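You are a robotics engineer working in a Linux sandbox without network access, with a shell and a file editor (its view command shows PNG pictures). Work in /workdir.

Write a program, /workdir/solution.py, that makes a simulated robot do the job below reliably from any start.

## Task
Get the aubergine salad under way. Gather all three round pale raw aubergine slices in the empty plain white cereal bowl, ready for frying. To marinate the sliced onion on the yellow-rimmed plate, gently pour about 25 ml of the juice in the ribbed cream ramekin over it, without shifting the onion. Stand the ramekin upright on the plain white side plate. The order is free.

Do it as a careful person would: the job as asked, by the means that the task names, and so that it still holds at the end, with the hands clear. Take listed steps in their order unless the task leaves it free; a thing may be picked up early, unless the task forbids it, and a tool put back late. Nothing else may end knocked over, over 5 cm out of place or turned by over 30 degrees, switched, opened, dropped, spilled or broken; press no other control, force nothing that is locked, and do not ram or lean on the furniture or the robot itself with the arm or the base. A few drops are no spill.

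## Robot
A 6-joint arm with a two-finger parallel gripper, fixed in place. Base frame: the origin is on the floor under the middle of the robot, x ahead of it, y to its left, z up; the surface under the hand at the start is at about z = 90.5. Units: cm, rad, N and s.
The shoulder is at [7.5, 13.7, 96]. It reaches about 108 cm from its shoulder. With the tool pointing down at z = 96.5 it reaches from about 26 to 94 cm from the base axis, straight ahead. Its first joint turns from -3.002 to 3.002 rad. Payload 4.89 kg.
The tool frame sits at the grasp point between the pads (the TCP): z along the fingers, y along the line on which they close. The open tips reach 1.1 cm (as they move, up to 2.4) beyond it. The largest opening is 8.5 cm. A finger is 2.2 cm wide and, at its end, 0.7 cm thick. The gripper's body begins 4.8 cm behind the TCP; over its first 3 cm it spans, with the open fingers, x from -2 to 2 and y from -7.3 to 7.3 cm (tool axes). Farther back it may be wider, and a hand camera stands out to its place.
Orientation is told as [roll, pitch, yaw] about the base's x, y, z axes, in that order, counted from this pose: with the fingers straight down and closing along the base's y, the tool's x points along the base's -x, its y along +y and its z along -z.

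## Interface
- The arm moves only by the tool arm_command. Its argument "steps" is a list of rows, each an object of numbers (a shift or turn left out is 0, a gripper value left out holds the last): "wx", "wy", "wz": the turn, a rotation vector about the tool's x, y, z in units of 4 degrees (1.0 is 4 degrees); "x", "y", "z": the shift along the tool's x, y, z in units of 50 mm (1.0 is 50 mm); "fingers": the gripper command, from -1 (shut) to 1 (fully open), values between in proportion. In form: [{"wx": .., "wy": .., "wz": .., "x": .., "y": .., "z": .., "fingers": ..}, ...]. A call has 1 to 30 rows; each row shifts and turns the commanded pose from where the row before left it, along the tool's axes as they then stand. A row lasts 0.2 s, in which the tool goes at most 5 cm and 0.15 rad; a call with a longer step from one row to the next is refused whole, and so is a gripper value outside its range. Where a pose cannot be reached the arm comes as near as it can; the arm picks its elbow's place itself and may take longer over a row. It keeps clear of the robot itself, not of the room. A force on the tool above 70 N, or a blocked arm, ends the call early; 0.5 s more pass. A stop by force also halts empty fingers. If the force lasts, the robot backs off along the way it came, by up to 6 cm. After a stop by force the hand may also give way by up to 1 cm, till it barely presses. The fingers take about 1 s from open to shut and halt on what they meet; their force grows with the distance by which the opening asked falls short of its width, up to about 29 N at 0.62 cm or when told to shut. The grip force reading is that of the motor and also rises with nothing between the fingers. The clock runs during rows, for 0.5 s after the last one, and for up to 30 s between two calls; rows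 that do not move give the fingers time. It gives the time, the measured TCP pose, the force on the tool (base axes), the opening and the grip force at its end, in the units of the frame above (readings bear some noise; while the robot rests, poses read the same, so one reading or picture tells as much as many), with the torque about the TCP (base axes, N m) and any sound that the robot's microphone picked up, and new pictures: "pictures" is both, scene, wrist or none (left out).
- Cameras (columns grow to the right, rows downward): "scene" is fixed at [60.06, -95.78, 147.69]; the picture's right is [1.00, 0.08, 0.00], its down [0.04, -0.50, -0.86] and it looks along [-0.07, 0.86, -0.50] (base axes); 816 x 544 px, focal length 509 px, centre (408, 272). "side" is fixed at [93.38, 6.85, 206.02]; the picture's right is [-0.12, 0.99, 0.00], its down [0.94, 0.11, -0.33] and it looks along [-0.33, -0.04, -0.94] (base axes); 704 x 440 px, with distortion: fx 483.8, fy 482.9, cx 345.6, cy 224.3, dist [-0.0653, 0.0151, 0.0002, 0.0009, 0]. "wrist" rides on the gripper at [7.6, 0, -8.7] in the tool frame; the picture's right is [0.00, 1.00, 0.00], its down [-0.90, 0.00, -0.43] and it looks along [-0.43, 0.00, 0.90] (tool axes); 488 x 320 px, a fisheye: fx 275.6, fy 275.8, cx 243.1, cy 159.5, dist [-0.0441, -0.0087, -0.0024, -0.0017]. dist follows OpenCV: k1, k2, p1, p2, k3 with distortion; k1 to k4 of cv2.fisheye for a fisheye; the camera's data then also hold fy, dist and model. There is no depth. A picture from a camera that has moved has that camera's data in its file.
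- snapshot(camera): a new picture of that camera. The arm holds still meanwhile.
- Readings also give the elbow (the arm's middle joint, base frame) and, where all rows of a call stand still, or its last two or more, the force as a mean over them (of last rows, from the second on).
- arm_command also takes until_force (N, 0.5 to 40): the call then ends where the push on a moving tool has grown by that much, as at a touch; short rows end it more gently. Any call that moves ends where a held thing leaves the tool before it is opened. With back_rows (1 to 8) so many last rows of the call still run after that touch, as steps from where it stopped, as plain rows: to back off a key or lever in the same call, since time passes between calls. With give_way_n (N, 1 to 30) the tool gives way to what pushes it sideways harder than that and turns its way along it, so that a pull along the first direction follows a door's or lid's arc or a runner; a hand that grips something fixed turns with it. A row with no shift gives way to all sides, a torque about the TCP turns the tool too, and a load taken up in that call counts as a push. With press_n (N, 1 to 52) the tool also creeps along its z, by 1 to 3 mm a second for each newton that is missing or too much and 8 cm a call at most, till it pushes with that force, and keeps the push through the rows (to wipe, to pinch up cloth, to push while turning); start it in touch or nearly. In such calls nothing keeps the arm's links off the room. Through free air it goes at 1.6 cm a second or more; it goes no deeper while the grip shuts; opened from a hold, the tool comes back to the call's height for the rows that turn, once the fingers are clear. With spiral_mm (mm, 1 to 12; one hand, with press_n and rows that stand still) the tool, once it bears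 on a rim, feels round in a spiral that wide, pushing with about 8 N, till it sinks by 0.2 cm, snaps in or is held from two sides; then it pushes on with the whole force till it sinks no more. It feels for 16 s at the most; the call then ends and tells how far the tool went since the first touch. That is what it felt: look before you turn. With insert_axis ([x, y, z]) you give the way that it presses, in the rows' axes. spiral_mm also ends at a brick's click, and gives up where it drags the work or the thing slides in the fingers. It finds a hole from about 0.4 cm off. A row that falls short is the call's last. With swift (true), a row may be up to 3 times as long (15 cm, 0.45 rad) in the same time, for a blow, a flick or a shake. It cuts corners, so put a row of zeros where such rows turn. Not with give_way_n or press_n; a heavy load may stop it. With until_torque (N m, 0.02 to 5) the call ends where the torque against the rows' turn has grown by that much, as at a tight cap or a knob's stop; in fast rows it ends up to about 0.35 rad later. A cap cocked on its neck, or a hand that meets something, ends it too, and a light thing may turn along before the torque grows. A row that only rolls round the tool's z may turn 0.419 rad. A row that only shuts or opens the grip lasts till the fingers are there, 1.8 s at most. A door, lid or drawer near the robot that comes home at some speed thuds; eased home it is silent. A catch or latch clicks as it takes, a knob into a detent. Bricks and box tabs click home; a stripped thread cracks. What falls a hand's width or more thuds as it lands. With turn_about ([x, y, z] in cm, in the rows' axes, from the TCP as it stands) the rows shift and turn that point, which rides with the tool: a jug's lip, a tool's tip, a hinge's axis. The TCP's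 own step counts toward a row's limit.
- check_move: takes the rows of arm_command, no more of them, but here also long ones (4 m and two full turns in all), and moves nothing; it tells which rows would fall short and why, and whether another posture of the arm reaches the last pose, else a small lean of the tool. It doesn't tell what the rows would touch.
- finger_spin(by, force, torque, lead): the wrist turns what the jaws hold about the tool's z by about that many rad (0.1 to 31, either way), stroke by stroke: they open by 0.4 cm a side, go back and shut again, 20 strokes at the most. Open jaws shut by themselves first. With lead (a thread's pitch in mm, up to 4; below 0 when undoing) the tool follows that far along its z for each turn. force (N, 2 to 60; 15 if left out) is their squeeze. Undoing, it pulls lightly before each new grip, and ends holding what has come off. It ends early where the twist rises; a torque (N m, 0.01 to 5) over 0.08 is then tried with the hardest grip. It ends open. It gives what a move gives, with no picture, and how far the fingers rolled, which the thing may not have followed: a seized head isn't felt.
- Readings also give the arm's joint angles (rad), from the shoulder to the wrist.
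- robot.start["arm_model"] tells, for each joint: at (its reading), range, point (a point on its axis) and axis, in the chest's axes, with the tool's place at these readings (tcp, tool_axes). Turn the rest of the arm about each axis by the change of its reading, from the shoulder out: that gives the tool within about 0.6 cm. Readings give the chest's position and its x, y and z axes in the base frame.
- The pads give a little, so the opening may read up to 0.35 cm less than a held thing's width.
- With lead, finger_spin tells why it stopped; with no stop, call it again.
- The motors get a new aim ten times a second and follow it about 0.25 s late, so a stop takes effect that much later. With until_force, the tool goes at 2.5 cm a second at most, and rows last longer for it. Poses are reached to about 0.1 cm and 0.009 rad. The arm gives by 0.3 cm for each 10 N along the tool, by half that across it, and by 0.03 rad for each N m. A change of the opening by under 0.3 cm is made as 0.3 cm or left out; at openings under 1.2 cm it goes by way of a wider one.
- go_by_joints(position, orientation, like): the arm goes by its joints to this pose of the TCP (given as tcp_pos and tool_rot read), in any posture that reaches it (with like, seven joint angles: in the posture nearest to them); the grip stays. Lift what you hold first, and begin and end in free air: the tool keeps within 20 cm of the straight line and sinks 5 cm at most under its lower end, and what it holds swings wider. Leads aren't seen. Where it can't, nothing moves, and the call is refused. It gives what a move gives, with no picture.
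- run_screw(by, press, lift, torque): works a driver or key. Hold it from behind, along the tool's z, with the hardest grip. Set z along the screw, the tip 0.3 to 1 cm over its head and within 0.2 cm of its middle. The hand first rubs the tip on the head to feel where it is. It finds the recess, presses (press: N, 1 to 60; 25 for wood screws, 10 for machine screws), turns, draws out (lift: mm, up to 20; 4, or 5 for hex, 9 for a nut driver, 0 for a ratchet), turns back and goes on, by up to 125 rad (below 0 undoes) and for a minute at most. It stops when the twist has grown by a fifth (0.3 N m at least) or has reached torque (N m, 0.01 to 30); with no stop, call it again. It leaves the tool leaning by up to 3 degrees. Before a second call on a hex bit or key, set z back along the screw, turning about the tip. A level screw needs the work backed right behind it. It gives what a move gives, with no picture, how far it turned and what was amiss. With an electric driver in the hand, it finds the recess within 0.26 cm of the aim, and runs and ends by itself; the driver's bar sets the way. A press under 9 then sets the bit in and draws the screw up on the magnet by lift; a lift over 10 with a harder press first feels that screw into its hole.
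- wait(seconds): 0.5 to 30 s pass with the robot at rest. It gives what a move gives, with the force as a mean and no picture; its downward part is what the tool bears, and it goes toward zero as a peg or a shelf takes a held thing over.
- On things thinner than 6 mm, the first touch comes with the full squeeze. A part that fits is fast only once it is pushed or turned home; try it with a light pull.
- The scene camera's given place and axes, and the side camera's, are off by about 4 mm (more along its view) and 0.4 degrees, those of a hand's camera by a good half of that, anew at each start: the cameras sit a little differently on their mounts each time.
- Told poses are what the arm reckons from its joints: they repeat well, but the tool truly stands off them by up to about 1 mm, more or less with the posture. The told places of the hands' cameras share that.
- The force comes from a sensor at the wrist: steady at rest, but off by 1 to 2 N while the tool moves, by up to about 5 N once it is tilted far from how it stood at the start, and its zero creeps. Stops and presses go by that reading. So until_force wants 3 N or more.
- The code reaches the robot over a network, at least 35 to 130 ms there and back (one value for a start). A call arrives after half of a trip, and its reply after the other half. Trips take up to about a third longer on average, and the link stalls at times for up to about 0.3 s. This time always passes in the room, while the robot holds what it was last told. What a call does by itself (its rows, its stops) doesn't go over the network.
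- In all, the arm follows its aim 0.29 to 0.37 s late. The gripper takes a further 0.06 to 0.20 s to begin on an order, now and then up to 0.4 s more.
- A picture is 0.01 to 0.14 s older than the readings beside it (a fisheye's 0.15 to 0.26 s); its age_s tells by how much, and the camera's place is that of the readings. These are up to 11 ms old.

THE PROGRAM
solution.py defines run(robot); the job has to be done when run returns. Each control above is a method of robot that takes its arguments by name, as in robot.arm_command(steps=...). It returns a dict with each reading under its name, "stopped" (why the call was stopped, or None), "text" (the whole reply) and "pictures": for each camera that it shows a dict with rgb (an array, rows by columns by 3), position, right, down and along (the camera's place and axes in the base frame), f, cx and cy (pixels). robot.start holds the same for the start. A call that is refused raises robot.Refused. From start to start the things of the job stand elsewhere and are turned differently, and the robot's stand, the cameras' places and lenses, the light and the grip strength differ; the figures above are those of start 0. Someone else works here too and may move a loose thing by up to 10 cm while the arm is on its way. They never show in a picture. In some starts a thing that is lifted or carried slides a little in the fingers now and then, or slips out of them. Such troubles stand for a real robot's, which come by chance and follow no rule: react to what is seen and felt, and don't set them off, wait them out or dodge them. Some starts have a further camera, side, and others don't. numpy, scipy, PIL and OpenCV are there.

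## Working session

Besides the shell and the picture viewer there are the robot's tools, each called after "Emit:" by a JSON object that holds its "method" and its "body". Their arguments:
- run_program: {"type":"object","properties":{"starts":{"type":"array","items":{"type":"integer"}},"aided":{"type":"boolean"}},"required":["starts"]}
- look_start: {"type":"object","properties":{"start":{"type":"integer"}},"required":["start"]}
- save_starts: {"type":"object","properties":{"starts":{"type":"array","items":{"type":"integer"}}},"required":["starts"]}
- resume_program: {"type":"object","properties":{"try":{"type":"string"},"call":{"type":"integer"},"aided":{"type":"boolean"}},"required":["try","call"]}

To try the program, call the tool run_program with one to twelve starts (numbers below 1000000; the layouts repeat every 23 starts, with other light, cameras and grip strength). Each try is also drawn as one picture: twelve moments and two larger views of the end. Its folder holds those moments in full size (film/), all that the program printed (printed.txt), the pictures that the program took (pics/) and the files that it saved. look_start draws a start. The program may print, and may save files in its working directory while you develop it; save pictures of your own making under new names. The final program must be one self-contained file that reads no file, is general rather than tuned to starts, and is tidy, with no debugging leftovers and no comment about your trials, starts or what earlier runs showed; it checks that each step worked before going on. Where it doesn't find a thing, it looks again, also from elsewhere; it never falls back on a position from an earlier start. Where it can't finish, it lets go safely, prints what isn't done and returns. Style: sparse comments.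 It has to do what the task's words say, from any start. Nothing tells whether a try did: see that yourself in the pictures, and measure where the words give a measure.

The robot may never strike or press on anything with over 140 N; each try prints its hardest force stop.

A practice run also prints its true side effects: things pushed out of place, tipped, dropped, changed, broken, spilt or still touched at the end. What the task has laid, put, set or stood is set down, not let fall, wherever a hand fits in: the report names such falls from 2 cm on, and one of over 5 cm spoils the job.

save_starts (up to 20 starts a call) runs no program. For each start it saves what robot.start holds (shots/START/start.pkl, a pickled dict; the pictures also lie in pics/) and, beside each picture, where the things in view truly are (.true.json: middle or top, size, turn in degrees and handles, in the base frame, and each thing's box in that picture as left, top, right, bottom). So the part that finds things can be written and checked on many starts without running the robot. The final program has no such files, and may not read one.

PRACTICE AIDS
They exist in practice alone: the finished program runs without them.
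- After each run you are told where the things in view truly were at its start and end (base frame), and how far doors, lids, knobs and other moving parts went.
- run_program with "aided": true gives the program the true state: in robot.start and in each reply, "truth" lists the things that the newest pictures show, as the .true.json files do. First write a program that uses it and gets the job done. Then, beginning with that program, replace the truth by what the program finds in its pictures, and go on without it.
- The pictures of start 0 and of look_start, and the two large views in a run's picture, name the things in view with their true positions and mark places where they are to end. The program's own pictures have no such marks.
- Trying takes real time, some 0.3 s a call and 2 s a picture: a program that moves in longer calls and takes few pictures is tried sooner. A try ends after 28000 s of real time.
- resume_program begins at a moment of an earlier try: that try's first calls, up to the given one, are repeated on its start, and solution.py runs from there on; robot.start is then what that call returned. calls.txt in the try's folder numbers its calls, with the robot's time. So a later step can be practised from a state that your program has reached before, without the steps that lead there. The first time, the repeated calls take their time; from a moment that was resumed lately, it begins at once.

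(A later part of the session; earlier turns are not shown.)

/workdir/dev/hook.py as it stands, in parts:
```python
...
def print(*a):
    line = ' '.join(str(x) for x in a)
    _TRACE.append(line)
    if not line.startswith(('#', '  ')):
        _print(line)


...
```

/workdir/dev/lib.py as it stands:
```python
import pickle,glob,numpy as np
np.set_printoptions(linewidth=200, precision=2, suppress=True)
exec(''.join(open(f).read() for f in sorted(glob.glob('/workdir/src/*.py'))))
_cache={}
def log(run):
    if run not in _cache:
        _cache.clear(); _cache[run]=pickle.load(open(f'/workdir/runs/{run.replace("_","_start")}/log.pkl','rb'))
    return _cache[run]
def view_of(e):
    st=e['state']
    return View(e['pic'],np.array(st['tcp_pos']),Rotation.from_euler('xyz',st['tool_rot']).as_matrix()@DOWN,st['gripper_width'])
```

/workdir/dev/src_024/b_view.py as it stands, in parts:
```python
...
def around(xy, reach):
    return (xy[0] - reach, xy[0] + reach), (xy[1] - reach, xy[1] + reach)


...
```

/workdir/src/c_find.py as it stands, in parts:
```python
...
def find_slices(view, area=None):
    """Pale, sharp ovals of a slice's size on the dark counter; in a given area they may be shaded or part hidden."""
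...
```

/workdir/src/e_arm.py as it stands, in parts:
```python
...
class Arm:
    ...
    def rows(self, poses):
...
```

Emit:
{"method": "run_program", "body": {"starts": [1,5,7,8], "aided": true}}

```text
start 1: the program ran to its end; ended at 292 s after 181 calls; force stops 0; side effects: none; picture: runs/037_start1/film.png
truly, at the start (base frame, cm): raw aubergine slice middle [54.2, 20.2, 90.8], turned -61.0 degrees; cereal bowl middle [62.0, 41.8, 93.9], turned -75.0 degrees; raw aubergine slice middle [43.9, 29.5, 90.8], turned 87.0 degrees; raw aubergine slice middle [39.6, 15.6, 90.8], turned 34.0 degrees; ramekin middle [43.1, 4.1, 92.8], turned 27.0 degrees; yellow-rimmed plate middle [77.8, 2.8, 91.8], turned -90.0 degrees; side plate middle [49.7, -24.1, 91.5], turned 100.0 degrees; onion sliver middle [72.0, 3.0, 91.7], turned 69.0 degrees; inner onion layer middle [72.5, 0.1, 92.0], turned -48.0 degrees; middle onion layer middle [72.7, 0.1, 91.9], turned -48.0 degrees; outer onion layer middle [72.0, 1.7, 91.5], turned -35.0 degrees; outer onion layer middle [73.1, 3.9, 92.0], turned 100.0 degrees; outer onion layer middle [73.0, 0.2, 91.9], turned -48.0 degrees; outer onion layer middle [73.6, -2.0, 91.5], turned 126.0 degrees; red onion piece middle [74.3, 5.5, 92.1], turned -123.0 degrees; onion heart middle [75.9, 2.5, 92.8], turned -64.0 degrees
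truly, at the end (base frame, cm): raw aubergine slice middle [62.0, 41.4, 92.7], turned -85.0 degrees; cereal bowl middle [62.0, 41.8, 93.9], turned -75.0 degrees; raw aubergine slice middle [62.2, 42.2, 91.6], turned 100.0 degrees; raw aubergine slice middle [61.8, 41.7, 92.1], turned 34.0 degrees; ramekin middle [43.1, 4.1, 92.8], turned 27.0 degrees; yellow-rimmed plate middle [77.8, 2.8, 91.8], turned -90.0 degrees; side plate middle [49.7, -24.1, 91.5], turned 100.0 degrees; teaspoon middle [75.0, -26.5, 91.2], turned 3.0 degrees; tongs middle [78.7, -32.6, 92.0], turned -2.0 degrees
truly, parts that move: top drawer slides from 0 (shut) to 475 (open) mm: 0 at the start, 0 to 0 on the way, 0 at the end
A slice: it is not where it was; looking again.
A slice: it is not where it was; looking again.
3 slices laid in the bowl, 0.0 ml of juice poured.

start 5: the program ran to its end; ended at 1211 s after 864 calls; force stops 0; side effects: none; picture: runs/037_start5/film.png
truly, at the start (base frame, cm): raw aubergine slice middle [62.9, 24.1, 90.8], turned -105.0 degrees; cereal bowl middle [55.7, 46.8, 93.9], turned -86.0 degrees; raw aubergine slice middle [51.5, 28.6, 90.8], turned 65.0 degrees; raw aubergine slice middle [51.3, 13.1, 90.8], turned -41.0 degrees; ramekin middle [57.3, -0.1, 92.8], turned 116.0 degrees; yellow-rimmed plate middle [82.8, 2.8, 91.8], turned -90.0 degrees; side plate middle [52.8, -36.8, 91.5], turned -74.0 degrees
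truly, at the end (base frame, cm): raw aubergine slice middle [55.7, 47.0, 92.1], turned -119.0 degrees; cereal bowl middle [55.7, 46.8, 93.9], turned -86.0 degrees; raw aubergine slice middle [55.5, 46.8, 91.6], turned 52.0 degrees; raw aubergine slice middle [55.8, 47.0, 92.7], turned -28.0 degrees; ramekin middle [57.3, -0.1, 92.8], turned 116.0 degrees; yellow-rimmed plate middle [82.8, 2.8, 91.8], turned -90.0 degrees; side plate middle [52.8, -36.8, 91.5], turned -74.0 degrees
A slice: it slipped out of the fingers; looking again.
A slice: it slipped out of the fingers; looking again.
A slice: it slipped out of the fingers; looking again.
A slice: it slipped out of the fingers; looking again.
A slice: it slipped out of the fingers; looking again.
A slice: it slipped out of the fingers; looking again.
A slice: it slipped out of the fingers; looking again.
3 slices laid in the bowl, 0.0 ml of juice poured.

start 7: the program ran to its end; ended at 783 s after 505 calls; force stops 0; side effects: none; picture: runs/037_start7/film.png
truly, at the start (base frame, cm): raw aubergine slice middle [60.6, 24.3, 90.8], turned -64.0 degrees; cereal bowl middle [58.3, 46.6, 93.9], turned 172.0 degrees; raw aubergine slice middle [45.0, 25.1, 90.8], turned -100.0 degrees; raw aubergine slice middle [48.3, 33.5, 90.8], turned -95.0 degrees; ramekin middle [52.0, 9.2, 92.8], turned -151.0 degrees; yellow-rimmed plate middle [77.8, 7.8, 91.8], turned -90.0 degrees; side plate middle [51.5, -35.3, 91.5], turned 165.0 degrees
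truly, at the end (base frame, cm): raw aubergine slice middle [57.7, 46.4, 91.6], turned -64.0 degrees; cereal bowl middle [58.3, 46.6, 93.9], turned 172.0 degrees; raw aubergine slice middle [57.9, 46.7, 92.1], turned -99.0 degrees; raw aubergine slice middle [57.8, 36.2, 90.8], turned -97.0 degrees; ramekin middle [52.0, 9.2, 92.8], turned -151.0 degrees; yellow-rimmed plate middle [77.8, 7.8, 91.8], turned -90.0 degrees; side plate middle [51.5, -35.3, 91.5], turned 165.0 degrees; tongs middle [78.7, -27.6, 92.0], turned -2.0 degrees; teaspoon middle [75.0, -21.5, 91.2], turned 3.0 degrees
truly, parts that move: top drawer slides from 0 (shut) to 475 (open) mm: 0 at the start, 0 to 0 on the way, 0 at the end
A slice: it is not where it was; looking again.
A slice: there is no room for the fingers; looking again.
A slice: there is no room for the fingers; looking again.
A slice: there is no room for the fingers; looking again.
A slice: there is no room for the fingers; looking again.
A slice: there is no room for the fingers; looking again.
A slice: there is no room for the fingers; looking again.
A slice: there is no room for the fingers; looking again.
A slice: there is no room for the fingers; looking again.
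A slice: there is no room for the fingers; looking again.
A slice: there is no room for the fingers; looking again.
A slice: there is no room for the fingers; looking again.
A slice: there is no room for the fingers; looking again.
Not done: the slices are not all in the bowl (2 laid in, 1 seen on the counter).
2 slices laid in the bowl, 0.0 ml of juice poured.

start 8: the program ran to its end; ended at 292 s after 201 calls; force stops 0; side effects: none; picture: runs/037_start8/film.png
truly, at the start (base frame, cm): raw aubergine slice middle [49.2, 35.3, 90.8], turned 42.0 degrees; cereal bowl middle [65.9, 43.9, 93.9], turned 47.0 degrees; raw aubergine slice middle [46.1, 0.0, 90.8], turned 142.0 degrees; raw aubergine slice middle [48.3, 11.2, 90.8], turned 17.0 degrees; ramekin middle [59.2, -1.6, 92.8], turned -122.0 degrees; yellow-rimmed plate middle [82.8, 2.8, 91.8], turned -90.0 degrees; side plate middle [56.9, -38.0, 91.5], turned 167.0 degrees
truly, at the end (base frame, cm): raw aubergine slice middle [65.8, 43.0, 91.6], turned 29.0 degrees; cereal bowl middle [65.9, 43.9, 93.9], turned 47.0 degrees; raw aubergine slice middle [65.1, 43.8, 92.7], turned 143.0 degrees; raw aubergine slice middle [64.9, 43.7, 92.1], turned 15.0 degrees; ramekin middle [59.2, -1.6, 92.8], turned -122.0 degrees; yellow-rimmed plate middle [82.8, 2.8, 91.8], turned -90.0 degrees; side plate middle [56.9, -38.0, 91.5], turned 167.0 degrees
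truly, parts that move: top drawer slides from 0 (shut) to 475 (open) mm: 0 at the start, 0 to 0 on the way, 0 at the end
3 slices laid in the bowl, 0.0 ml of juice poured.
```

```bash
cd /workdir/dev; python3 t26.py 037
```

```text
== 037_start1
lean 0.28 gap 0.45 askew  -12 err x 0.27 y 0.12 ax [4.96, 3.99 steps 2 z0 92.98 dz 0.01 w4.12 g1.0 ['1.0', '0.3', '0.6'] OK
lean 0.14 gap 0.43 askew  -12 err x 0.22 y 0.06 ax [4.93, 4.05 steps 2 z0 92.89 dz 0.01 w4.2 g0.3 ['1.1', '0.9', '0.8'] OK
lean 0.21 gap 0.58 askew   -3 err x 0.29 y 0.07 ax [4.95, 4.   steps 2 z0 93.02 dz 0.00 w4.07 g1.1 ['1.1', '0.8', '0.9'] OK
== 037_start5
lean 0.28 gap 0.62 askew  -63 err x 0.58 y 0.05 ax [4.79, 3.79 steps 9 z0 92.86 dz -0.02 w4.81 g0.6 ['0.0', '0.1'] it slipped 
lean 0.14 gap 0.51 askew   39 err x 0.49 y 0.11 ax [4.86, 3.83 steps 6 z0 92.88 dz 0.01 w4.6 g1.1 ['0.6', '0.5', '0.9'] OK
lean 0.21 gap 0.62 askew  -53 err x 0.57 y 0.11 ax [4.84, 3.87 steps 9 z0 92.86 dz 0.05 w4.56 g1.1 ['0.0', '0.1'] it slipped 
lean 0.14 gap 0.38 askew  -54 err x 0.48 y 0.14 ax [4.85, 3.89 steps 6 z0 92.83 dz 0.02 w4.72 g0.9 ['0.1', '0.1'] it slipped 
lean 0.28 gap 0.64 askew  -61 err x 0.62 y 0.03 ax [4.79, 3.75 steps 11 z0 92.85 dz -0.02 w4.77 g2.1 ['0.0', '0.0', '0.1'] it slipped 
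lean 0.14 gap 0.36 askew  -51 err x 0.54 y 0.18 ax [4.85, 3.89 steps 7 z0 92.86 dz 0.04 w4.6 g0.7 ['0.1', '0.1'] it slipped 
lean 0.21 gap 0.37 askew  -58 err x 0.56 y 0.01 ax [4.82, 3.82 steps 7 z0 92.79 dz 0.02 w4.81 g0.9 ['0.0', '0.2'] it slipped 
lean 0.14 gap 0.37 askew  -48 err x 0.48 y 0.07 ax [4.84, 3.89 steps 8 z0 92.84 dz 0.03 w4.47 g0.5 ['0.7', '1.1', '0.2'] OK
lean 0.21 gap 0.43 askew  -56 err x 0.53 y 0.02 ax [4.81, 3.82 steps 9 z0 92.81 dz 0.03 w4.77 g0.9 ['0.0', '0.0'] it slipped 
lean 0.21 gap 0.52 askew  -65 err x 0.51 y 0.03 ax [4.74, 3.89 steps 7 z0 92.8 dz 0.01 w4.87 g1.1 ['1.2', '1.2', '1.3'] OK
== 037_start7
lean 0.28 gap 0.08 askew   77 err x 0.26 y-0.05 ax [5.  , 4.01 steps 3 z0 92.83 dz 0.01 w5.09 g0.5 ['0.3', '0.1', '0.6'] OK
lean 0.14 gap 0.48 askew   60 err x 0.17 y-0.13 ax [5.11, 3.99 steps 2 z0 92.78 dz 0.00 w5.09 g1.1 ['0.8', '0.7', '0.2'] OK
== 037_start8
lean 0.28 gap 0.09 askew   64 err x-0.19 y 0.15 ax [5.13, 4.14 steps 5 z0 92.89 dz -0.06 w5.0 g0.9 ['0.4', '0.1', '0.3'] OK
lean 0.28 gap 0.36 askew   -1 err x-0.20 y 0.03 ax [5.19, 4.21 steps 4 z0 93.04 dz 0.00 w4.05 g1.5 ['0.8', '0.5', '0.8'] OK
lean 0.21 gap 0.52 askew   39 err x-0.21 y 0.03 ax [5.29, 4.13 steps 9 z0 92.82 dz 0.04 w4.65 g0.3 ['0.9', '0.6', '0.8'] OK
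```

```bash
cd /workdir/dev; cat > t27.py <<'EOF'
from lib import *
from multiprocessing import Pool
import json
def truth(k):
    T=[]
    for f in glob.glob(f'/workdir/shots/{k}/pics/*.true.json'):
        j=json.load(open(f)); j=j if isinstance(j,list) else j.get('things',j)
        T+=[t['centre'][:2] for t in j if t['name']=='raw aubergine slice']
    return np.array(T)
def one(d):
    s=int(d.split('start')[1].split('/')[0]); T=truth(s%23); rows=[]
    for e in pickle.load(open(d,'rb')):
        v=view_of(e)
        if e['who']=='take_slice>look>look' and v.tcp[2]<95:
            f=find_slices(v,around(v.tcp,3))
            if f:
                err=f[0].xy-T[np.argmin(np.linalg.norm(T-f[0].xy,axis=1))]
                if np.hypot(*err)<1: rows.append((s,err@v.rot[:2,0],err@v.rot[:2,1],f[0].axes.sum()/4))
    return rows
if __name__=='__main__':
    R=np.array(sum(Pool(2).map(one,sorted(glob.glob('/workdir/runs/02[46]_*/log.pkl')+glob.glob('/workdir/runs/019_*/log.pkl'))),[]))
    print(len(R),R.mean(0),R.std(0),R.min(0),R.max(0)); p=np.polyfit(R[:,3],R[:,1],1); print(p,-p[1]/p[0],(R[:,1]-np.polyval(p,R[:,3])).std(),abs(R[:,1]-np.polyval(p,R[:,3])).max())
EOF
python3 t27.py
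```

```text
110 [81.75  0.08 -0.04  2.24] [154.28   0.14   0.16   0.06] [40.   -0.22 -0.52  2.09] [1001.      0.55    0.39    2.39]
[-0.95  2.19] 2.3161654633478848 0.13021188542506035 0.3964415914799282
```

```bash
cd /workdir; cat build.sh; wc -l src/*.py; ls runs | tail -20; awk 'length>120 && !/DEV/' src/*.py
```

```text
#!/bin/sh
cd /workdir
if [ "$1" = dev ]; then cat src/*.py dev/hook.py > solution.py; else cat src/*.py | grep -v '# DEV$' > solution.py; fi
python3 -c "import ast;ast.parse(open('solution.py').read())" && wc -l solution.py
   71 src/a_head.py
  128 src/b_view.py
  118 src/c_find.py
  124 src/d_cup.py
  112 src/e_arm.py
  480 src/f_job.py
 1033 total
032_start33
032_start34
033_start291357
034_start291357
035_start0
035_start1
035_start2
035_start3
035_start4
035_start5
036_start1
036_start4
036_start5
036_start6
036_start7
036_start8
037_start1
037_start5
037_start7
037_start8
```

```bash
cd /workdir; cat src/a_head.py src/b_view.py src/c_find.py
```

```text
"""Aubergine slices into the bowl, 25 ml of juice over the onion, the ramekin onto the side plate."""
import copy
from collections import namedtuple

import cv2
import numpy as np
from scipy.ndimage import gaussian_filter1d, map_coordinates, maximum_filter
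from scipy.optimize import brentq, least_squares
from scipy.spatial.transform import Rotation

DOWN = np.diag([-1.0, 1.0, -1.0])
UP = np.array([0.0, 0.0, 1.0])
COUNTER = 90.5
AREA = ((25.0, 105.0), (-70.0, 80.0))
REACH = 90.0
OPEN = 8.5
EYE = np.array([7.6, 0.0, -8.7])
PORTION = 25.0

Dish = namedtuple('Dish', 'radius height')
DISHES = {
    'ramekin': Dish(4.47, 4.6),
    'bowl': Dish(7.45, 6.8),
    'side plate': Dish(9.95, 2.0),
    'onion plate': Dish(11.6, 2.6),
    'other dish': Dish(8.1, 4.6),
}
SLICE_COUNT = 3
SLICE_AXES = np.array([5.15, 4.13])
SLICE_THICKNESS = 0.6
Slice = namedtuple('Slice', 'xy yaw axes')


class Unfinished(Exception):
    """A step cannot be done."""


class Retry(Exception):
    """A grasp missed or the held thing is gone; the step starts over."""


def turn(axis, angle):
    return Rotation.from_rotvec(np.asarray(axis, float) * angle).as_matrix()


def unit(v):
    return v / (np.linalg.norm(v, axis=-1, keepdims=True) + 1e-12)


def at(xy, z):
    return np.array([xy[0], xy[1], z], float)


def gap(a, b):
    return float(np.hypot(a[0] - b[0], a[1] - b[1]))


def yaw_of(rot):
    return np.arctan2(-rot[0, 1], rot[1, 1])


def spokes(count):
    angle = np.arange(count) * 2 * np.pi / count
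    return np.stack([np.cos(angle), np.sin(angle), np.zeros(count)], -1)


def tip_reach(opening):
    """How far the finger tips stand beyond the TCP; they swing on 5.75 cm links."""
    return np.sqrt(5.75 ** 2 - (3.7 - (OPEN - opening) / 2) ** 2) - 3.3


# ---------------------------------------------------------------- pictures

class View:
    """A wrist picture with its fisheye geometry and the part that the gripper leaves free."""

    def __init__(self, picture, tcp, rot, opening, eye_error=0.0):
        self.picture, self.tcp, self.rot, self.opening = picture, tcp, rot, opening
        self.eye = np.asarray(picture['position'], float) + eye_error * rot[:, 2]
        self.axes = np.array([picture['right'], picture['down'], picture['along']], float)
        self.rgb = cv2.GaussianBlur(np.asarray(picture['rgb'], np.float32), (0, 0), 0.7)
        self.grey = self.rgb @ np.float32([0.5, 0.4, 0.1])
        self.log_grey = 70 * np.log(self.grey + 20)
        self.free = self._free_pixels(opening)

    def project(self, points):
        pic = self.picture
        x, y, z = np.moveaxis((np.asarray(points, float) - self.eye) @ self.axes.T, -1, 0)
        r = np.hypot(x, y) + 1e-9
        angle = np.minimum(np.arctan2(r, z), 1.3)
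        scale = angle * np.polyval([*pic['dist'][::-1], 1.0], angle ** 2) / r
        return np.stack([pic['f'] * x * scale + pic['cx'], pic['fy'] * y * scale + pic['cy']], -1)

    def _free_pixels(self, opening):
        y, tip = opening / 2, tip_reach(opening)
        parts = [(1.1, [(y, tip), (y + 0.75, tip), (y + 0.75, tip - 3.8), (y, tip - 3.8)]),
                 (0.7, [(y + 0.7, tip - 0.3), (y + 1.4, tip - 2.4), (y + 1.4, tip - 4.4), (y, tip - 4.4)]),
                 (1.9, [(y + 0.1, tip - 4.3), (y + 1.3, tip - 4.3), (2.2, -7.8), (0, -7.8)]),
                 (1.1, [(y + 1, tip - 4.7), (y + 3.1, tip - 4.8), (7, -7.5), (3, -7.5)]),
                 (3.0, [(0, -6.2), (4, -6.2), (4, -8), (0, -8)])]
        hand = np.zeros(self.grey.shape, np.uint8)
        for half, outline in parts:
            for side in (-1, 1):
                corners = np.array([(x, side * a, b) for x in (-half, half) for a, b in outline])
                pixels = self.project(self.tcp + corners @ self.rot.T)
                cv2.fillConvexPoly(hand, cv2.convexHull(np.int32(np.round(pixels))), 1)
        rows, cols = hand.shape
        v, u = np.indices(hand.shape)
        free = (np.hypot(u - cols / 2, v - rows / 2) < 0.54 * cols) & (u > 1) & (v > 1)
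        return np.uint8(free & (u < cols - 2) & (v < rows - 2) & (cv2.dilate(hand, np.ones((11, 11))) == 0))

    def without(self, points):
        """The same view with a held thing, given by points of its hull, blanked out."""
        other = copy.copy(self)
        other.free = self.free.copy()
        hull = cv2.convexHull(np.int32(np.round(self.project(points))))
        cv2.fillConvexPoly(other.free, hull, 0)
        cv2.polylines(other.free, [hull], True, 0, 9)
        return other

    def sees(self, pixels):
        return map_coordinates(self.free, [pixels[..., 1], pixels[..., 0]], order=0) > 0

    def colours(self, points):
        """The colours at those of the points that are in sight."""
        pixels = self.project(np.reshape(points, (-1, 3)))
        pixels = np.int32(np.round(pixels[self.sees(pixels)]))
        return self.rgb[pixels[:, 1], pixels[:, 0]]

    def edges(self, image, points, outward, reach):
        """Near each point, the best step from bright to dark along outward: pixel, normal, height."""
        pixels = self.project(points)
        along = self.project(points + 0.02 * outward[0]) - pixels
        normal = unit(along[:, ::-1] * [1, -1])
        normal *= np.sign(np.sum(normal * (self.project(points + 0.02 * outward[1]) - pixels), 1))[:, None]
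        steps = np.arange(-reach - 2, reach + 2.1, 0.5)
        line = pixels[:, None] + steps[:, None] * normal[:, None]
        profile = map_coordinates(image, [line[..., 1], line[..., 0]], order=1, mode='nearest')
        fall = -gaussian_filter1d(profile, 1.5, axis=1, order=1, mode='nearest') * 2 * self.sees(line)
        best = 3 + np.argmax((fall * (1 - 0.4 * (steps / steps[-1]) ** 2))[:, 3:-3], 1)
        a, b, c = (fall[np.arange(len(best)), best + k] for k in (-1, 0, 1))
        shift = np.clip(0.5 * (a - c) / np.minimum(a - 2 * b + c, -1e-6), -1, 1)
        found = pixels + (steps[best] + 0.5 * shift)[:, None] * normal
        return found, normal, np.where(self.sees(pixels) & (np.minimum(a, c) > 0), b, 0.0)


def ring_peaks(view, z, radius, area, count, sign=1):
    """Middles of bright discs (dark ones with sign -1) in the plane at height z, the best first."""
    cell, width = 0.25, 0.33
    xs, ys = (np.arange(low - radius, high + radius, cell) for low, high in area)
    x, y = np.meshgrid(xs, ys, indexing='ij')
    pixels = np.float32(view.project(np.stack([x, y, np.full_like(x, z)], -1)))
    seen = np.float32(view.sees(pixels))
    plan = cv2.GaussianBlur(cv2.remap(view.log_grey, pixels, None, cv2.INTER_LINEAR), (0, 0), 1.0)
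    gx, gy = np.gradient(plan)
    weight = sign * seen / (np.hypot(gx, gy) + 4.0)
    k = np.arange(-int((radius + 1) / cell), int((radius + 1) / cell) + 1) * cell
    kx, ky = np.meshgrid(k, k, indexing='ij')
    r = np.hypot(kx, ky) + 1e-6
    ring = np.exp(-0.5 * ((r - radius) / width) ** 2)
    ring /= ring.sum()

    def spread(image, kernel):
        return cv2.filter2D(np.float32(image), -1, np.float32(kernel), borderType=cv2.BORDER_CONSTANT)

    score = -spread(gx * weight, ring * kx / r) - spread(gy * weight, ring * ky / r)
    score /= np.maximum(spread(seen, ring), 0.6)
    i, j = np.nonzero((score == maximum_filter(score, int(2.5 / cell))) & (score > 0.2))
    order = np.argsort(-score[i, j])[:count]
    return [np.array([xs[i[n]], ys[j[n]]]) for n in order]


def fit_outline(view, shape, guess, slack, reaches):
    """Fits a level closed curve to edges; gives its values, the share in sight and the share on an edge."""
    values = np.array(guess, float)
    for reach in reaches:
        points = shape(values)
        tangent = unit(np.roll(points, -1, 0) - np.roll(points, 1, 0))
        image = view.grey if reach == reaches[-1] else view.log_grey
        found, normal, height = view.edges(image, points, (tangent, np.cross(tangent, UP)), reach)
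        good = height > 4
        if good.sum() < 12:
            return values, 0.0, 0.0

        def misfit(v):
            return np.sum((view.project(shape(v)) - found) * normal, 1)

        values = least_squares(lambda v: np.r_[misfit(v)[good], (v - guess) / slack], values,
                               loss='cauchy', f_scale=max(0.7, reach / 4), max_nfev=20).x
    seen = view.sees(view.project(shape(values)))
    return values, seen.mean(), np.sum(seen & good & (abs(misfit(values)) < 1.3)) / max(seen.sum(), 1)


def around(xy, reach):
    return (xy[0] - reach, xy[0] + reach), (xy[1] - reach, xy[1] + reach)


def ring_colours(view, xy, z, radii):
    return view.colours(at(xy, z) + np.multiply.outer(radii, spokes(48)))


def yellowness(colours):
    red, green, blue = np.median(colours, 0)
    return (red + green - 2 * blue) / 2 / max((red + green + blue) / 3, 1.0)


def looks_like(view, kind, xy):
    """Tells the dishes apart by the brightness, evenness and colour of their middle, flank and brim."""
    radius, height = DISHES[kind]
    middle, flank, brim, rim = (ring_colours(view, xy, COUNTER + height, np.linspace(a, b, 5) * radius)
                                for a, b in ((0, 0.45), (0.5, 0.7), (0.78, 0.88), (0.92, 0.96)))
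    if min(len(flank), len(brim), len(rim)) < 20:
        return False
    white = max(np.percentile(part.mean(1), 85) for part in (flank, brim, rim))

    def light(part):
        return np.median(part.mean(1)) / white

    def even(part):
        low, high = np.percentile(part.mean(1), [15, 85])
        return low / max(high, 1.0)

    yellow_brim = yellowness(brim) - yellowness(flank) > 0.07
    pale = -0.45 < yellowness(flank) < 0.3
    plain = light(flank) + even(flank) - max(yellowness(flank), 0)
    if kind == 'ramekin':
        if len(middle) < 20:
            return False
        red, green, _ = np.median(middle, 0)
        return light(middle) < 0.68 and even(middle) > 0.5 and red < 1.17 * green
    if kind == 'bowl':
        # From close by, the shaded floor fills a part of the flank's ring.
        distance = np.linalg.norm(at(xy, COUNTER + height) - view.eye)
        return pale and plain > np.interp(distance, [20, 50], [0.75, 1.0]) and light(brim) > 0.5
    if kind == 'side plate':
        return pale and light(flank) > 0.72 and even(flank) > 0.6 and not yellow_brim
    if kind == 'onion plate':
        return light(brim) > 0.65 and yellow_brim
    return plain < 0.95


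def find_dish(view, kind, near=None):
    """The middle of that dish's rim and how well it shows, or None; near is where it was seen last."""
    radius, height = DISHES[kind]
    area, in_sight = (AREA, 0.7) if near is None else (around(near, 12), 0.2)
    z = COUNTER + height - 0.1
    best = None
    for xy in ring_peaks(view, z, radius, area, 4):
        distance = np.linalg.norm(at(xy, z) - view.eye)
        rim = (radius + 0.002 * distance) * spokes(90)
        values, seen, sharp = fit_outline(view, lambda v: v + rim, at(xy, z), np.array([3, 3, 0.02 * distance]),
                                          (np.clip(round(300 / distance), 6, 18), 5, 3))
        misfit = abs(values[2] - z) / (0.8 + 0.035 * (view.eye[2] - z))
        lenient = kind == 'ramekin' or (near is not None and seen > 0.6)
        if seen < in_sight or sharp < (0.65 if lenient else 0.8) or misfit > 1:
            continue
        quality = seen * sharp * (1 - 0.3 * misfit) * ((view.eye[2] - z) / distance) ** 2
        if looks_like(view, kind, values) and (best is None or quality > best[1]):
            best = values[:2], quality
    return best


def oval(values, z, count=48):
    angle = np.arange(count) * 2 * np.pi / count
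    radius = values[2] + values[3] * np.cos(2 * angle) + values[4] * np.sin(2 * angle)
    return at(values, z) + radius[:, None] * spokes(count)


def find_slices(view, area=None):
    """Pale, sharp ovals of a slice's size on the dark counter; in a given area they may be shaded or part hidden."""
    radius, z = SLICE_AXES.sum() / 4, COUNTER + SLICE_THICKNESS
    area, in_sight, evenness = (AREA, 0.8, 0.55) if area is None else (area, 0.6, 0.3)
    found = []
    for xy in ring_peaks(view, z, radius, area, 14):
        inside = ring_colours(view, xy, z, np.linspace(0.2, 1.4, 4))
        outside = ring_colours(view, xy, z, [3.2, 3.5])
        if len(inside) < 60 or len(outside) < 25:
            continue
        low, usual, high = np.percentile(inside.mean(1), [10, 40, 90])
        ground = np.median(outside.mean(1))
        if low < evenness * high or ground > 0.58 * usual or not -0.08 < yellowness(inside) < 0.5:
            continue
        distance = np.linalg.norm(at(xy, z) - view.eye)
        values, seen, sharp = fit_outline(view, lambda v: oval(v, z), [*xy, radius, 0, 0],
                                          np.array([2, 2, 0.5, 0.5, 0.5]), (max(4, round(190 / distance)), 3))
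        stretch = np.hypot(values[3], values[4])
        sized = abs(values[2] / radius - 1) < 0.08 + 0.7 / (view.eye[2] - z)
        if seen < in_sight or sharp < 0.8 or not sized or not 0.1 < stretch < 0.45:
            continue
        blur = 0.012 * distance
        inner, outer = (view.colours(oval(values + [0, 0, step, 0, 0], z)).mean(1) for step in (-blur, blur))
        if min(len(inner), len(outer)) < 12 or np.median(inner) - np.median(outer) < 0.6 * (low - ground):
            continue
        if all(gap(values, other.xy) > 2 for other in found):
            found.append(Slice(values[:2], np.arctan2(values[4], values[3]) / 2,
                               2 * (values[2] + np.array([stretch, -stretch]))))
    return found


def slice_lies_at(view, place):
    """Whether a slice shows there on white china, by its outline or by its colour."""
    _, _, sharp = fit_outline(view, lambda v: oval(v, place[2]), [*place[:2], SLICE_AXES.sum() / 4, 0, 0],
                              np.array([2, 2, 0.2, 0.5, 0.5]), (9, 3))
    flesh = ring_colours(view, place, place[2], [0.4, 0.8, 1.2])
    china = ring_colours(view, place, COUNTER + 4.5, [5.0, 5.5])
    return sharp > 0.5 or yellowness(flesh) > yellowness(china) + 0.03


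def slice_in_fingers(view):
    """Whether pale flesh with dark purple skin along its near edge shows between the finger tips."""
    rays = spokes(48)[np.arange(-6, 7), None] * np.arange(1.0, 3.6, 0.06)[:, None]
    pixels = view.project(view.tcp + (rays + [0, 0, tip_reach(view.opening) - 0.5]) @ view.rot.T)
    red, green, blue = (map_coordinates(view.rgb[..., k], [pixels[..., 1], pixels[..., 0]], order=1) + 15
                        for k in range(3))
    flesh = np.median(green[:, :10], 1)
    purple = np.median((np.sqrt(red * blue) / green).max(1)) > 1.05
    return purple and np.median(flesh) > 85 and np.percentile(1 - green.min(1) / flesh, 25) > 0.28
```

```bash
cd /workdir; cat src/d_cup.py src/e_arm.py
```

```text
# ---------------------------------------------------------------- the ramekin and its juice

class Cup:
    """The ramekin as a body of revolution: top is the middle of its mouth, axis points up out of it.

    depth is how far below the mouth the juice's level plane crosses the axis;
    GAUGE is the ml that the ramekin holds for each cubic cm of this simple shape.
    """
    RIM, BEAD = 4.31, 0.22
    FOOT, FOOT_DEPTH, FOOT_ROUND = 4.0, 4.46, 0.3
    BORE, TAPER = 4.09, 0.1
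    FLOOR = 3.8
    WALL = 4.15
    GAUGE = 1.125

    def __init__(self, top, axis=UP, depth=2.4):
        self.top, self.axis, self.depth = np.array(top, float), unit(np.array(axis, float)), depth

    def moved(self, rot, shift):
        return Cup(rot @ self.top + shift, rot @ self.axis, self.depth)

    def lean(self):
        return np.arccos(np.clip(self.axis[2], -1, 1))

    def tilt(self):
        return np.arctan2(-self.axis[1], self.axis[2])

    def radials(self, count):
        first = unit(np.cross([0.0, 1.0, 0.0], self.axis))
        return spokes(count)[:, :2] @ np.array([first, np.cross(self.axis, first)])

    def hull(self):
        out = self.radials(24)
        return np.concatenate([self.top + (self.RIM + self.BEAD) * out,
                               self.top - DISHES['ramekin'].height * self.axis + self.WALL * out])

    def _outline(self, eye, out, radius, depth, rounding, side):
        """Where the line of sight grazes a rounded ring, on its outer (1) or inner (-1) side."""
        core = self.top + radius * out - depth * self.axis
        sight = core - eye
        normal = side * unit(np.sum(sight * out, 1)[:, None] * self.axis - (sight @ self.axis)[:, None] * out)
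        return core + rounding * normal, normal

    def curves(self, eye, count=120):
        """Outer rim, inner rim, foot and shore line: points, tangents, the way to the dark side, visibility."""
        out = self.radials(count)
        level = self.top[2] - self.depth * self.axis[2]
        down = (self.top[2] + self.BORE * out[:, 2] - level) / (self.axis[2] + self.TAPER * out[:, 2])
        shore = self.top + (self.BORE - self.TAPER * down)[:, None] * out - down[:, None] * self.axis
        outer, outer_dark = self._outline(eye, out, self.RIM, self.BEAD, self.BEAD, 1)
        inner, inner_dark = self._outline(eye, out, self.RIM, self.BEAD, self.BEAD, -1)
        foot, foot_dark = self._outline(eye, out, self.FOOT, self.FOOT_DEPTH, self.FOOT_ROUND, 1)
        facing = np.sum(unit(eye - outer) * (out - self.TAPER * self.axis), 1)
        behind = inner + (inner - eye) * ((level - inner[:, 2]) / (inner[:, 2] - eye[2]))[:, None]
        through = shore + (eye - shore) * (down / ((eye - shore) @ self.axis))[:, None]
        return (np.concatenate([outer, inner, foot, shore]), np.tile(np.cross(self.axis, out), (4, 1)),
                np.concatenate([outer_dark, inner_dark, foot_dark, -out]),
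                np.array([facing < -0.04,
                          np.linalg.norm(behind - self.top + self.depth * self.axis, axis=1) < 3.6,
                          facing > 0.12,
                          np.linalg.norm(through - self.top, axis=1) < 3.85]))


def fit_cup(view, guess, shift, lean, reaches=(10, 5, 3), sink=1.0):
    """Fits place, lean and juice level; gives the cup and, for each curve, the share found on an edge."""
    across = guess.radials(4)[:2]
    slack = np.array([shift, shift, shift, lean, lean, sink])

    def cup(v):
        return Cup(guess.top + v[:3], guess.axis + v[3:5] @ across, guess.depth + v[5])

    values = np.zeros(6)
    for reach in reaches:
        points, tangent, dark, visible = cup(values).curves(view.eye)
        found, normal, height = view.edges(view.grey, points, (tangent, dark), reach)
        visible = visible.ravel() & view.sees(view.project(points))
        weight = np.clip((height - 2) / 6, 0, 1) * visible

        def misfit(v):
            return np.sum((view.project(cup(v).curves(view.eye)[0]) - found) * normal, 1)

        values = least_squares(lambda v: np.r_[misfit(v) * weight, v / slack], values, loss='cauchy',
                               f_scale=max(0.5, reach / 5), x_scale=[1, 1, 1, 0.2, 0.2, 1], max_nfev=15).x
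    hits = ((abs(misfit(values)) < 1.2) & (weight > 0)).reshape(4, -1).sum(1)
    return cup(values), hits / np.maximum(visible.reshape(4, -1).sum(1), 8)


def find_cup(view, near):
    """The upright ramekin in a close view, or None; on a white plate it shows by its dark juice."""
    radius, height = DISHES['ramekin']
    rim, area = COUNTER + height + 0.2, around(near, 12)
    for xy in ring_peaks(view, rim, radius, area, 2) + ring_peaks(view, rim - 2, 3.7, area, 2, -1) + [near]:
        cup, (outer, _, _, shore) = fit_cup(view, Cup(at(xy, rim), depth=2.6), 0.7, 0.04, (14, 7, 4, 3))
        if min(outer, shore) > 0.6 and abs(cup.top[2] - rim) < 1.3 and cup.lean() < 0.15 and 0.6 < cup.depth < 3.9:
            return cup
    return None


def slide_of(view, cup):
    """How far the held ramekin has slid along the fingers, going by the edges of its rim and foot."""
    slides = np.arange(-0.4, 2.2, 0.05)
    scores = []
    for slide in slides:
        points, _, dark, visible = cup.moved(np.eye(3), slide * view.rot[:, 2]).curves(view.eye)
        inside, outside = (view.project(points + side * dark).reshape(4, -1, 2)[:3] for side in (-0.09, 0.09))
        bright, dim = (map_coordinates(view.grey, [p[..., 1], p[..., 0]], order=1) + 5 for p in (inside, outside))
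        use = visible[:3] & view.sees(inside) & view.sees(outside)
        contrast = np.clip((bright - dim) / (bright + dim), 0, 0.3) * use
        scores.append(contrast.sum(1) / np.maximum(use.sum(1), 8) @ [0.5, 1.5, 1.0])
    return slides[np.argmax(scores)]


def juice_ml(depth, lean):
    down = (np.arange(200) + 0.5) * Cup.FLOOR / 200
    radius = Cup.BORE - Cup.TAPER * down
    dry = np.clip((depth - down) / max(np.tan(lean), 0.01) / radius, -1, 1)
    return np.mean(radius ** 2 * (np.arccos(dry) - dry * np.sqrt(1 - dry ** 2))) * Cup.FLOOR * Cup.GAUGE


def brim_tilt(ml):
    """The tilt at which so much juice just stays in; it stands about half a mm over the lip."""
    return brentq(lambda tilt: juice_ml(Cup.WALL * np.tan(tilt) - 0.05 / np.cos(tilt), tilt) - max(ml, 1.0), 0.0, 1.5)


# ---------------------------------------------------------------- moving

class Arm:
    """Moves in the base frame; while something is held, still_holds() is asked after each call."""

    def __init__(self, robot):
        self.robot = robot
        self.still_holds = None
        self.eye_error = 0.0
        self.note(robot.start)

    def note(self, reply):
        self.tcp = np.array(reply['tcp_pos'], float)
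        self.rot = Rotation.from_euler('xyz', reply['tool_rot']).as_matrix() @ DOWN
        self.opening, self.squeeze = reply['gripper_width'], reply['finger_force']
        return reply.get('stopped')

    def rows(self, poses):
        tcp, rot, rows = self.tcp, self.rot, []
        for next_tcp, next_rot in poses:
            shift = rot.T @ (next_tcp - tcp) / 5
            twist = Rotation.from_matrix(rot.T @ next_rot).as_rotvec() / np.radians(4)
            rows.append(dict(zip(('x', 'y', 'z', 'wx', 'wy', 'wz'), map(float, [*shift, *twist]))))
            tcp, rot = next_tcp, next_rot
        return rows

    def follow(self, poses, opening=None, **options):
        for first in range(0, len(poses), 30):
            rows = self.rows(poses[first:first + 30])
            if opening is not None:
                rows[0]['fingers'] = 2 * opening / OPEN - 1
            stopped = self.note(self.robot.arm_command(steps=rows, **options))
            if self.still_holds and not self.still_holds():
                self.still_holds = None
                raise Retry('it slipped out of the fingers')
            if stopped:
                return stopped
        return None

    def line(self, tcp, rot, step, eased):
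        twist = Rotation.from_matrix(self.rot.T @ rot).as_rotvec()
        if abs(yaw_of(rot) - yaw_of(self.rot)) > np.pi:
            twist -= 2 * np.pi * unit(twist)  # the short way round is beyond the wrist's stop
        length = max(np.linalg.norm(tcp - self.tcp) / step, np.linalg.norm(twist) / min(0.14, 0.05 * step), 1)
        share = np.linspace(0, 1, int(np.ceil(length * (1.5 if eased else 1))) + 1)[1:]
        if eased:
            share = share ** 2 * (3 - 2 * share)
        return [(self.tcp + s * (tcp - self.tcp), self.rot @ turn(twist, s)) for s in share]

    def move(self, tcp, rot=None, step=4.8, opening=None):
        """A smooth straight move through free air, at most step cm a row."""
        rot = self.rot if rot is None else rot
        for _ in range(2):
            stopped = self.follow(self.line(tcp, rot, step, True), opening)
            if np.linalg.norm(self.tcp - tcp) < 1.0:
                return
        raise Unfinished(stopped or f'{np.round(tcp)} is out of reach')

    def lower(self, tcp, rot=None, step=0.5, force=5):
        """Goes slowly towards tcp and tells whether it met something."""
        poses = self.line(tcp, self.rot if rot is None else rot, step, False)
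        return bool(self.follow(poses, until_force=force))

    def grip(self, opening):
        self.still_holds = None
        self.note(self.robot.arm_command(steps=[{'fingers': 2 * opening / OPEN - 1}, {'x': 0.0}, {'x': 0.0}]))

    def wait(self, seconds):
        self.note(self.robot.wait(seconds=seconds))

    def mean_squeeze(self):
        readings = []
        for _ in range(4):
            self.wait(0.5)
            readings.append(self.squeeze)
        return np.mean(readings)

    def look(self):
        self.wait(0.5)
        picture = self.robot.snapshot(camera='wrist')['pictures']['wrist']
        return View(picture, self.tcp, self.rot, self.opening, self.eye_error)


def hand_points(tcp, rot, opening):
    behind, across, sideways = np.meshgrid(np.linspace(0, 7.5, 16), np.linspace(-1, 1, 9), [-1, 0, 1])
    span = np.interp(behind, [0, 2.4, 4.3, 7.0], [*(opening / 2 + np.array([0.75, 1.4, 3.2])), 7.3])
    points = [sideways * np.where(behind < 4.3, 1.1, 2.0), across * span, tip_reach(opening) - behind]
    return tcp + np.reshape(points, (3, -1)).T @ rot.T


def room(points, things):
    """The least gap between the points and things, narrower at the foot, that are given as (middle, radius, height)."""
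    least = np.inf
    for xy, radius, height in things:
        above = points[:, 2] - COUNTER - height
        beside = np.linalg.norm(points[:, :2] - xy, axis=1) - radius - 0.3 * np.minimum(above, 0)
        least = min(least, np.maximum(above, beside).min())
    return least


def over_slice(target, rot, distance):
    """The TCP that far back along the fingers from the counter; leaning fingers grip near their lower corner."""
    lean = abs(rot[2, 0])
    return at(target.xy, COUNTER + (0.9 - 2.2 * lean) * lean) - rot @ [2.2 * lean, 0.0, distance]


def width_across(target, rot):
    askew = yaw_of(rot) - target.yaw
    axes = np.maximum(target.axes, SLICE_AXES)
    return np.hypot(*(axes * [np.sin(askew), np.cos(askew)])) + 0.2 * abs(np.sin(2 * askew))
```

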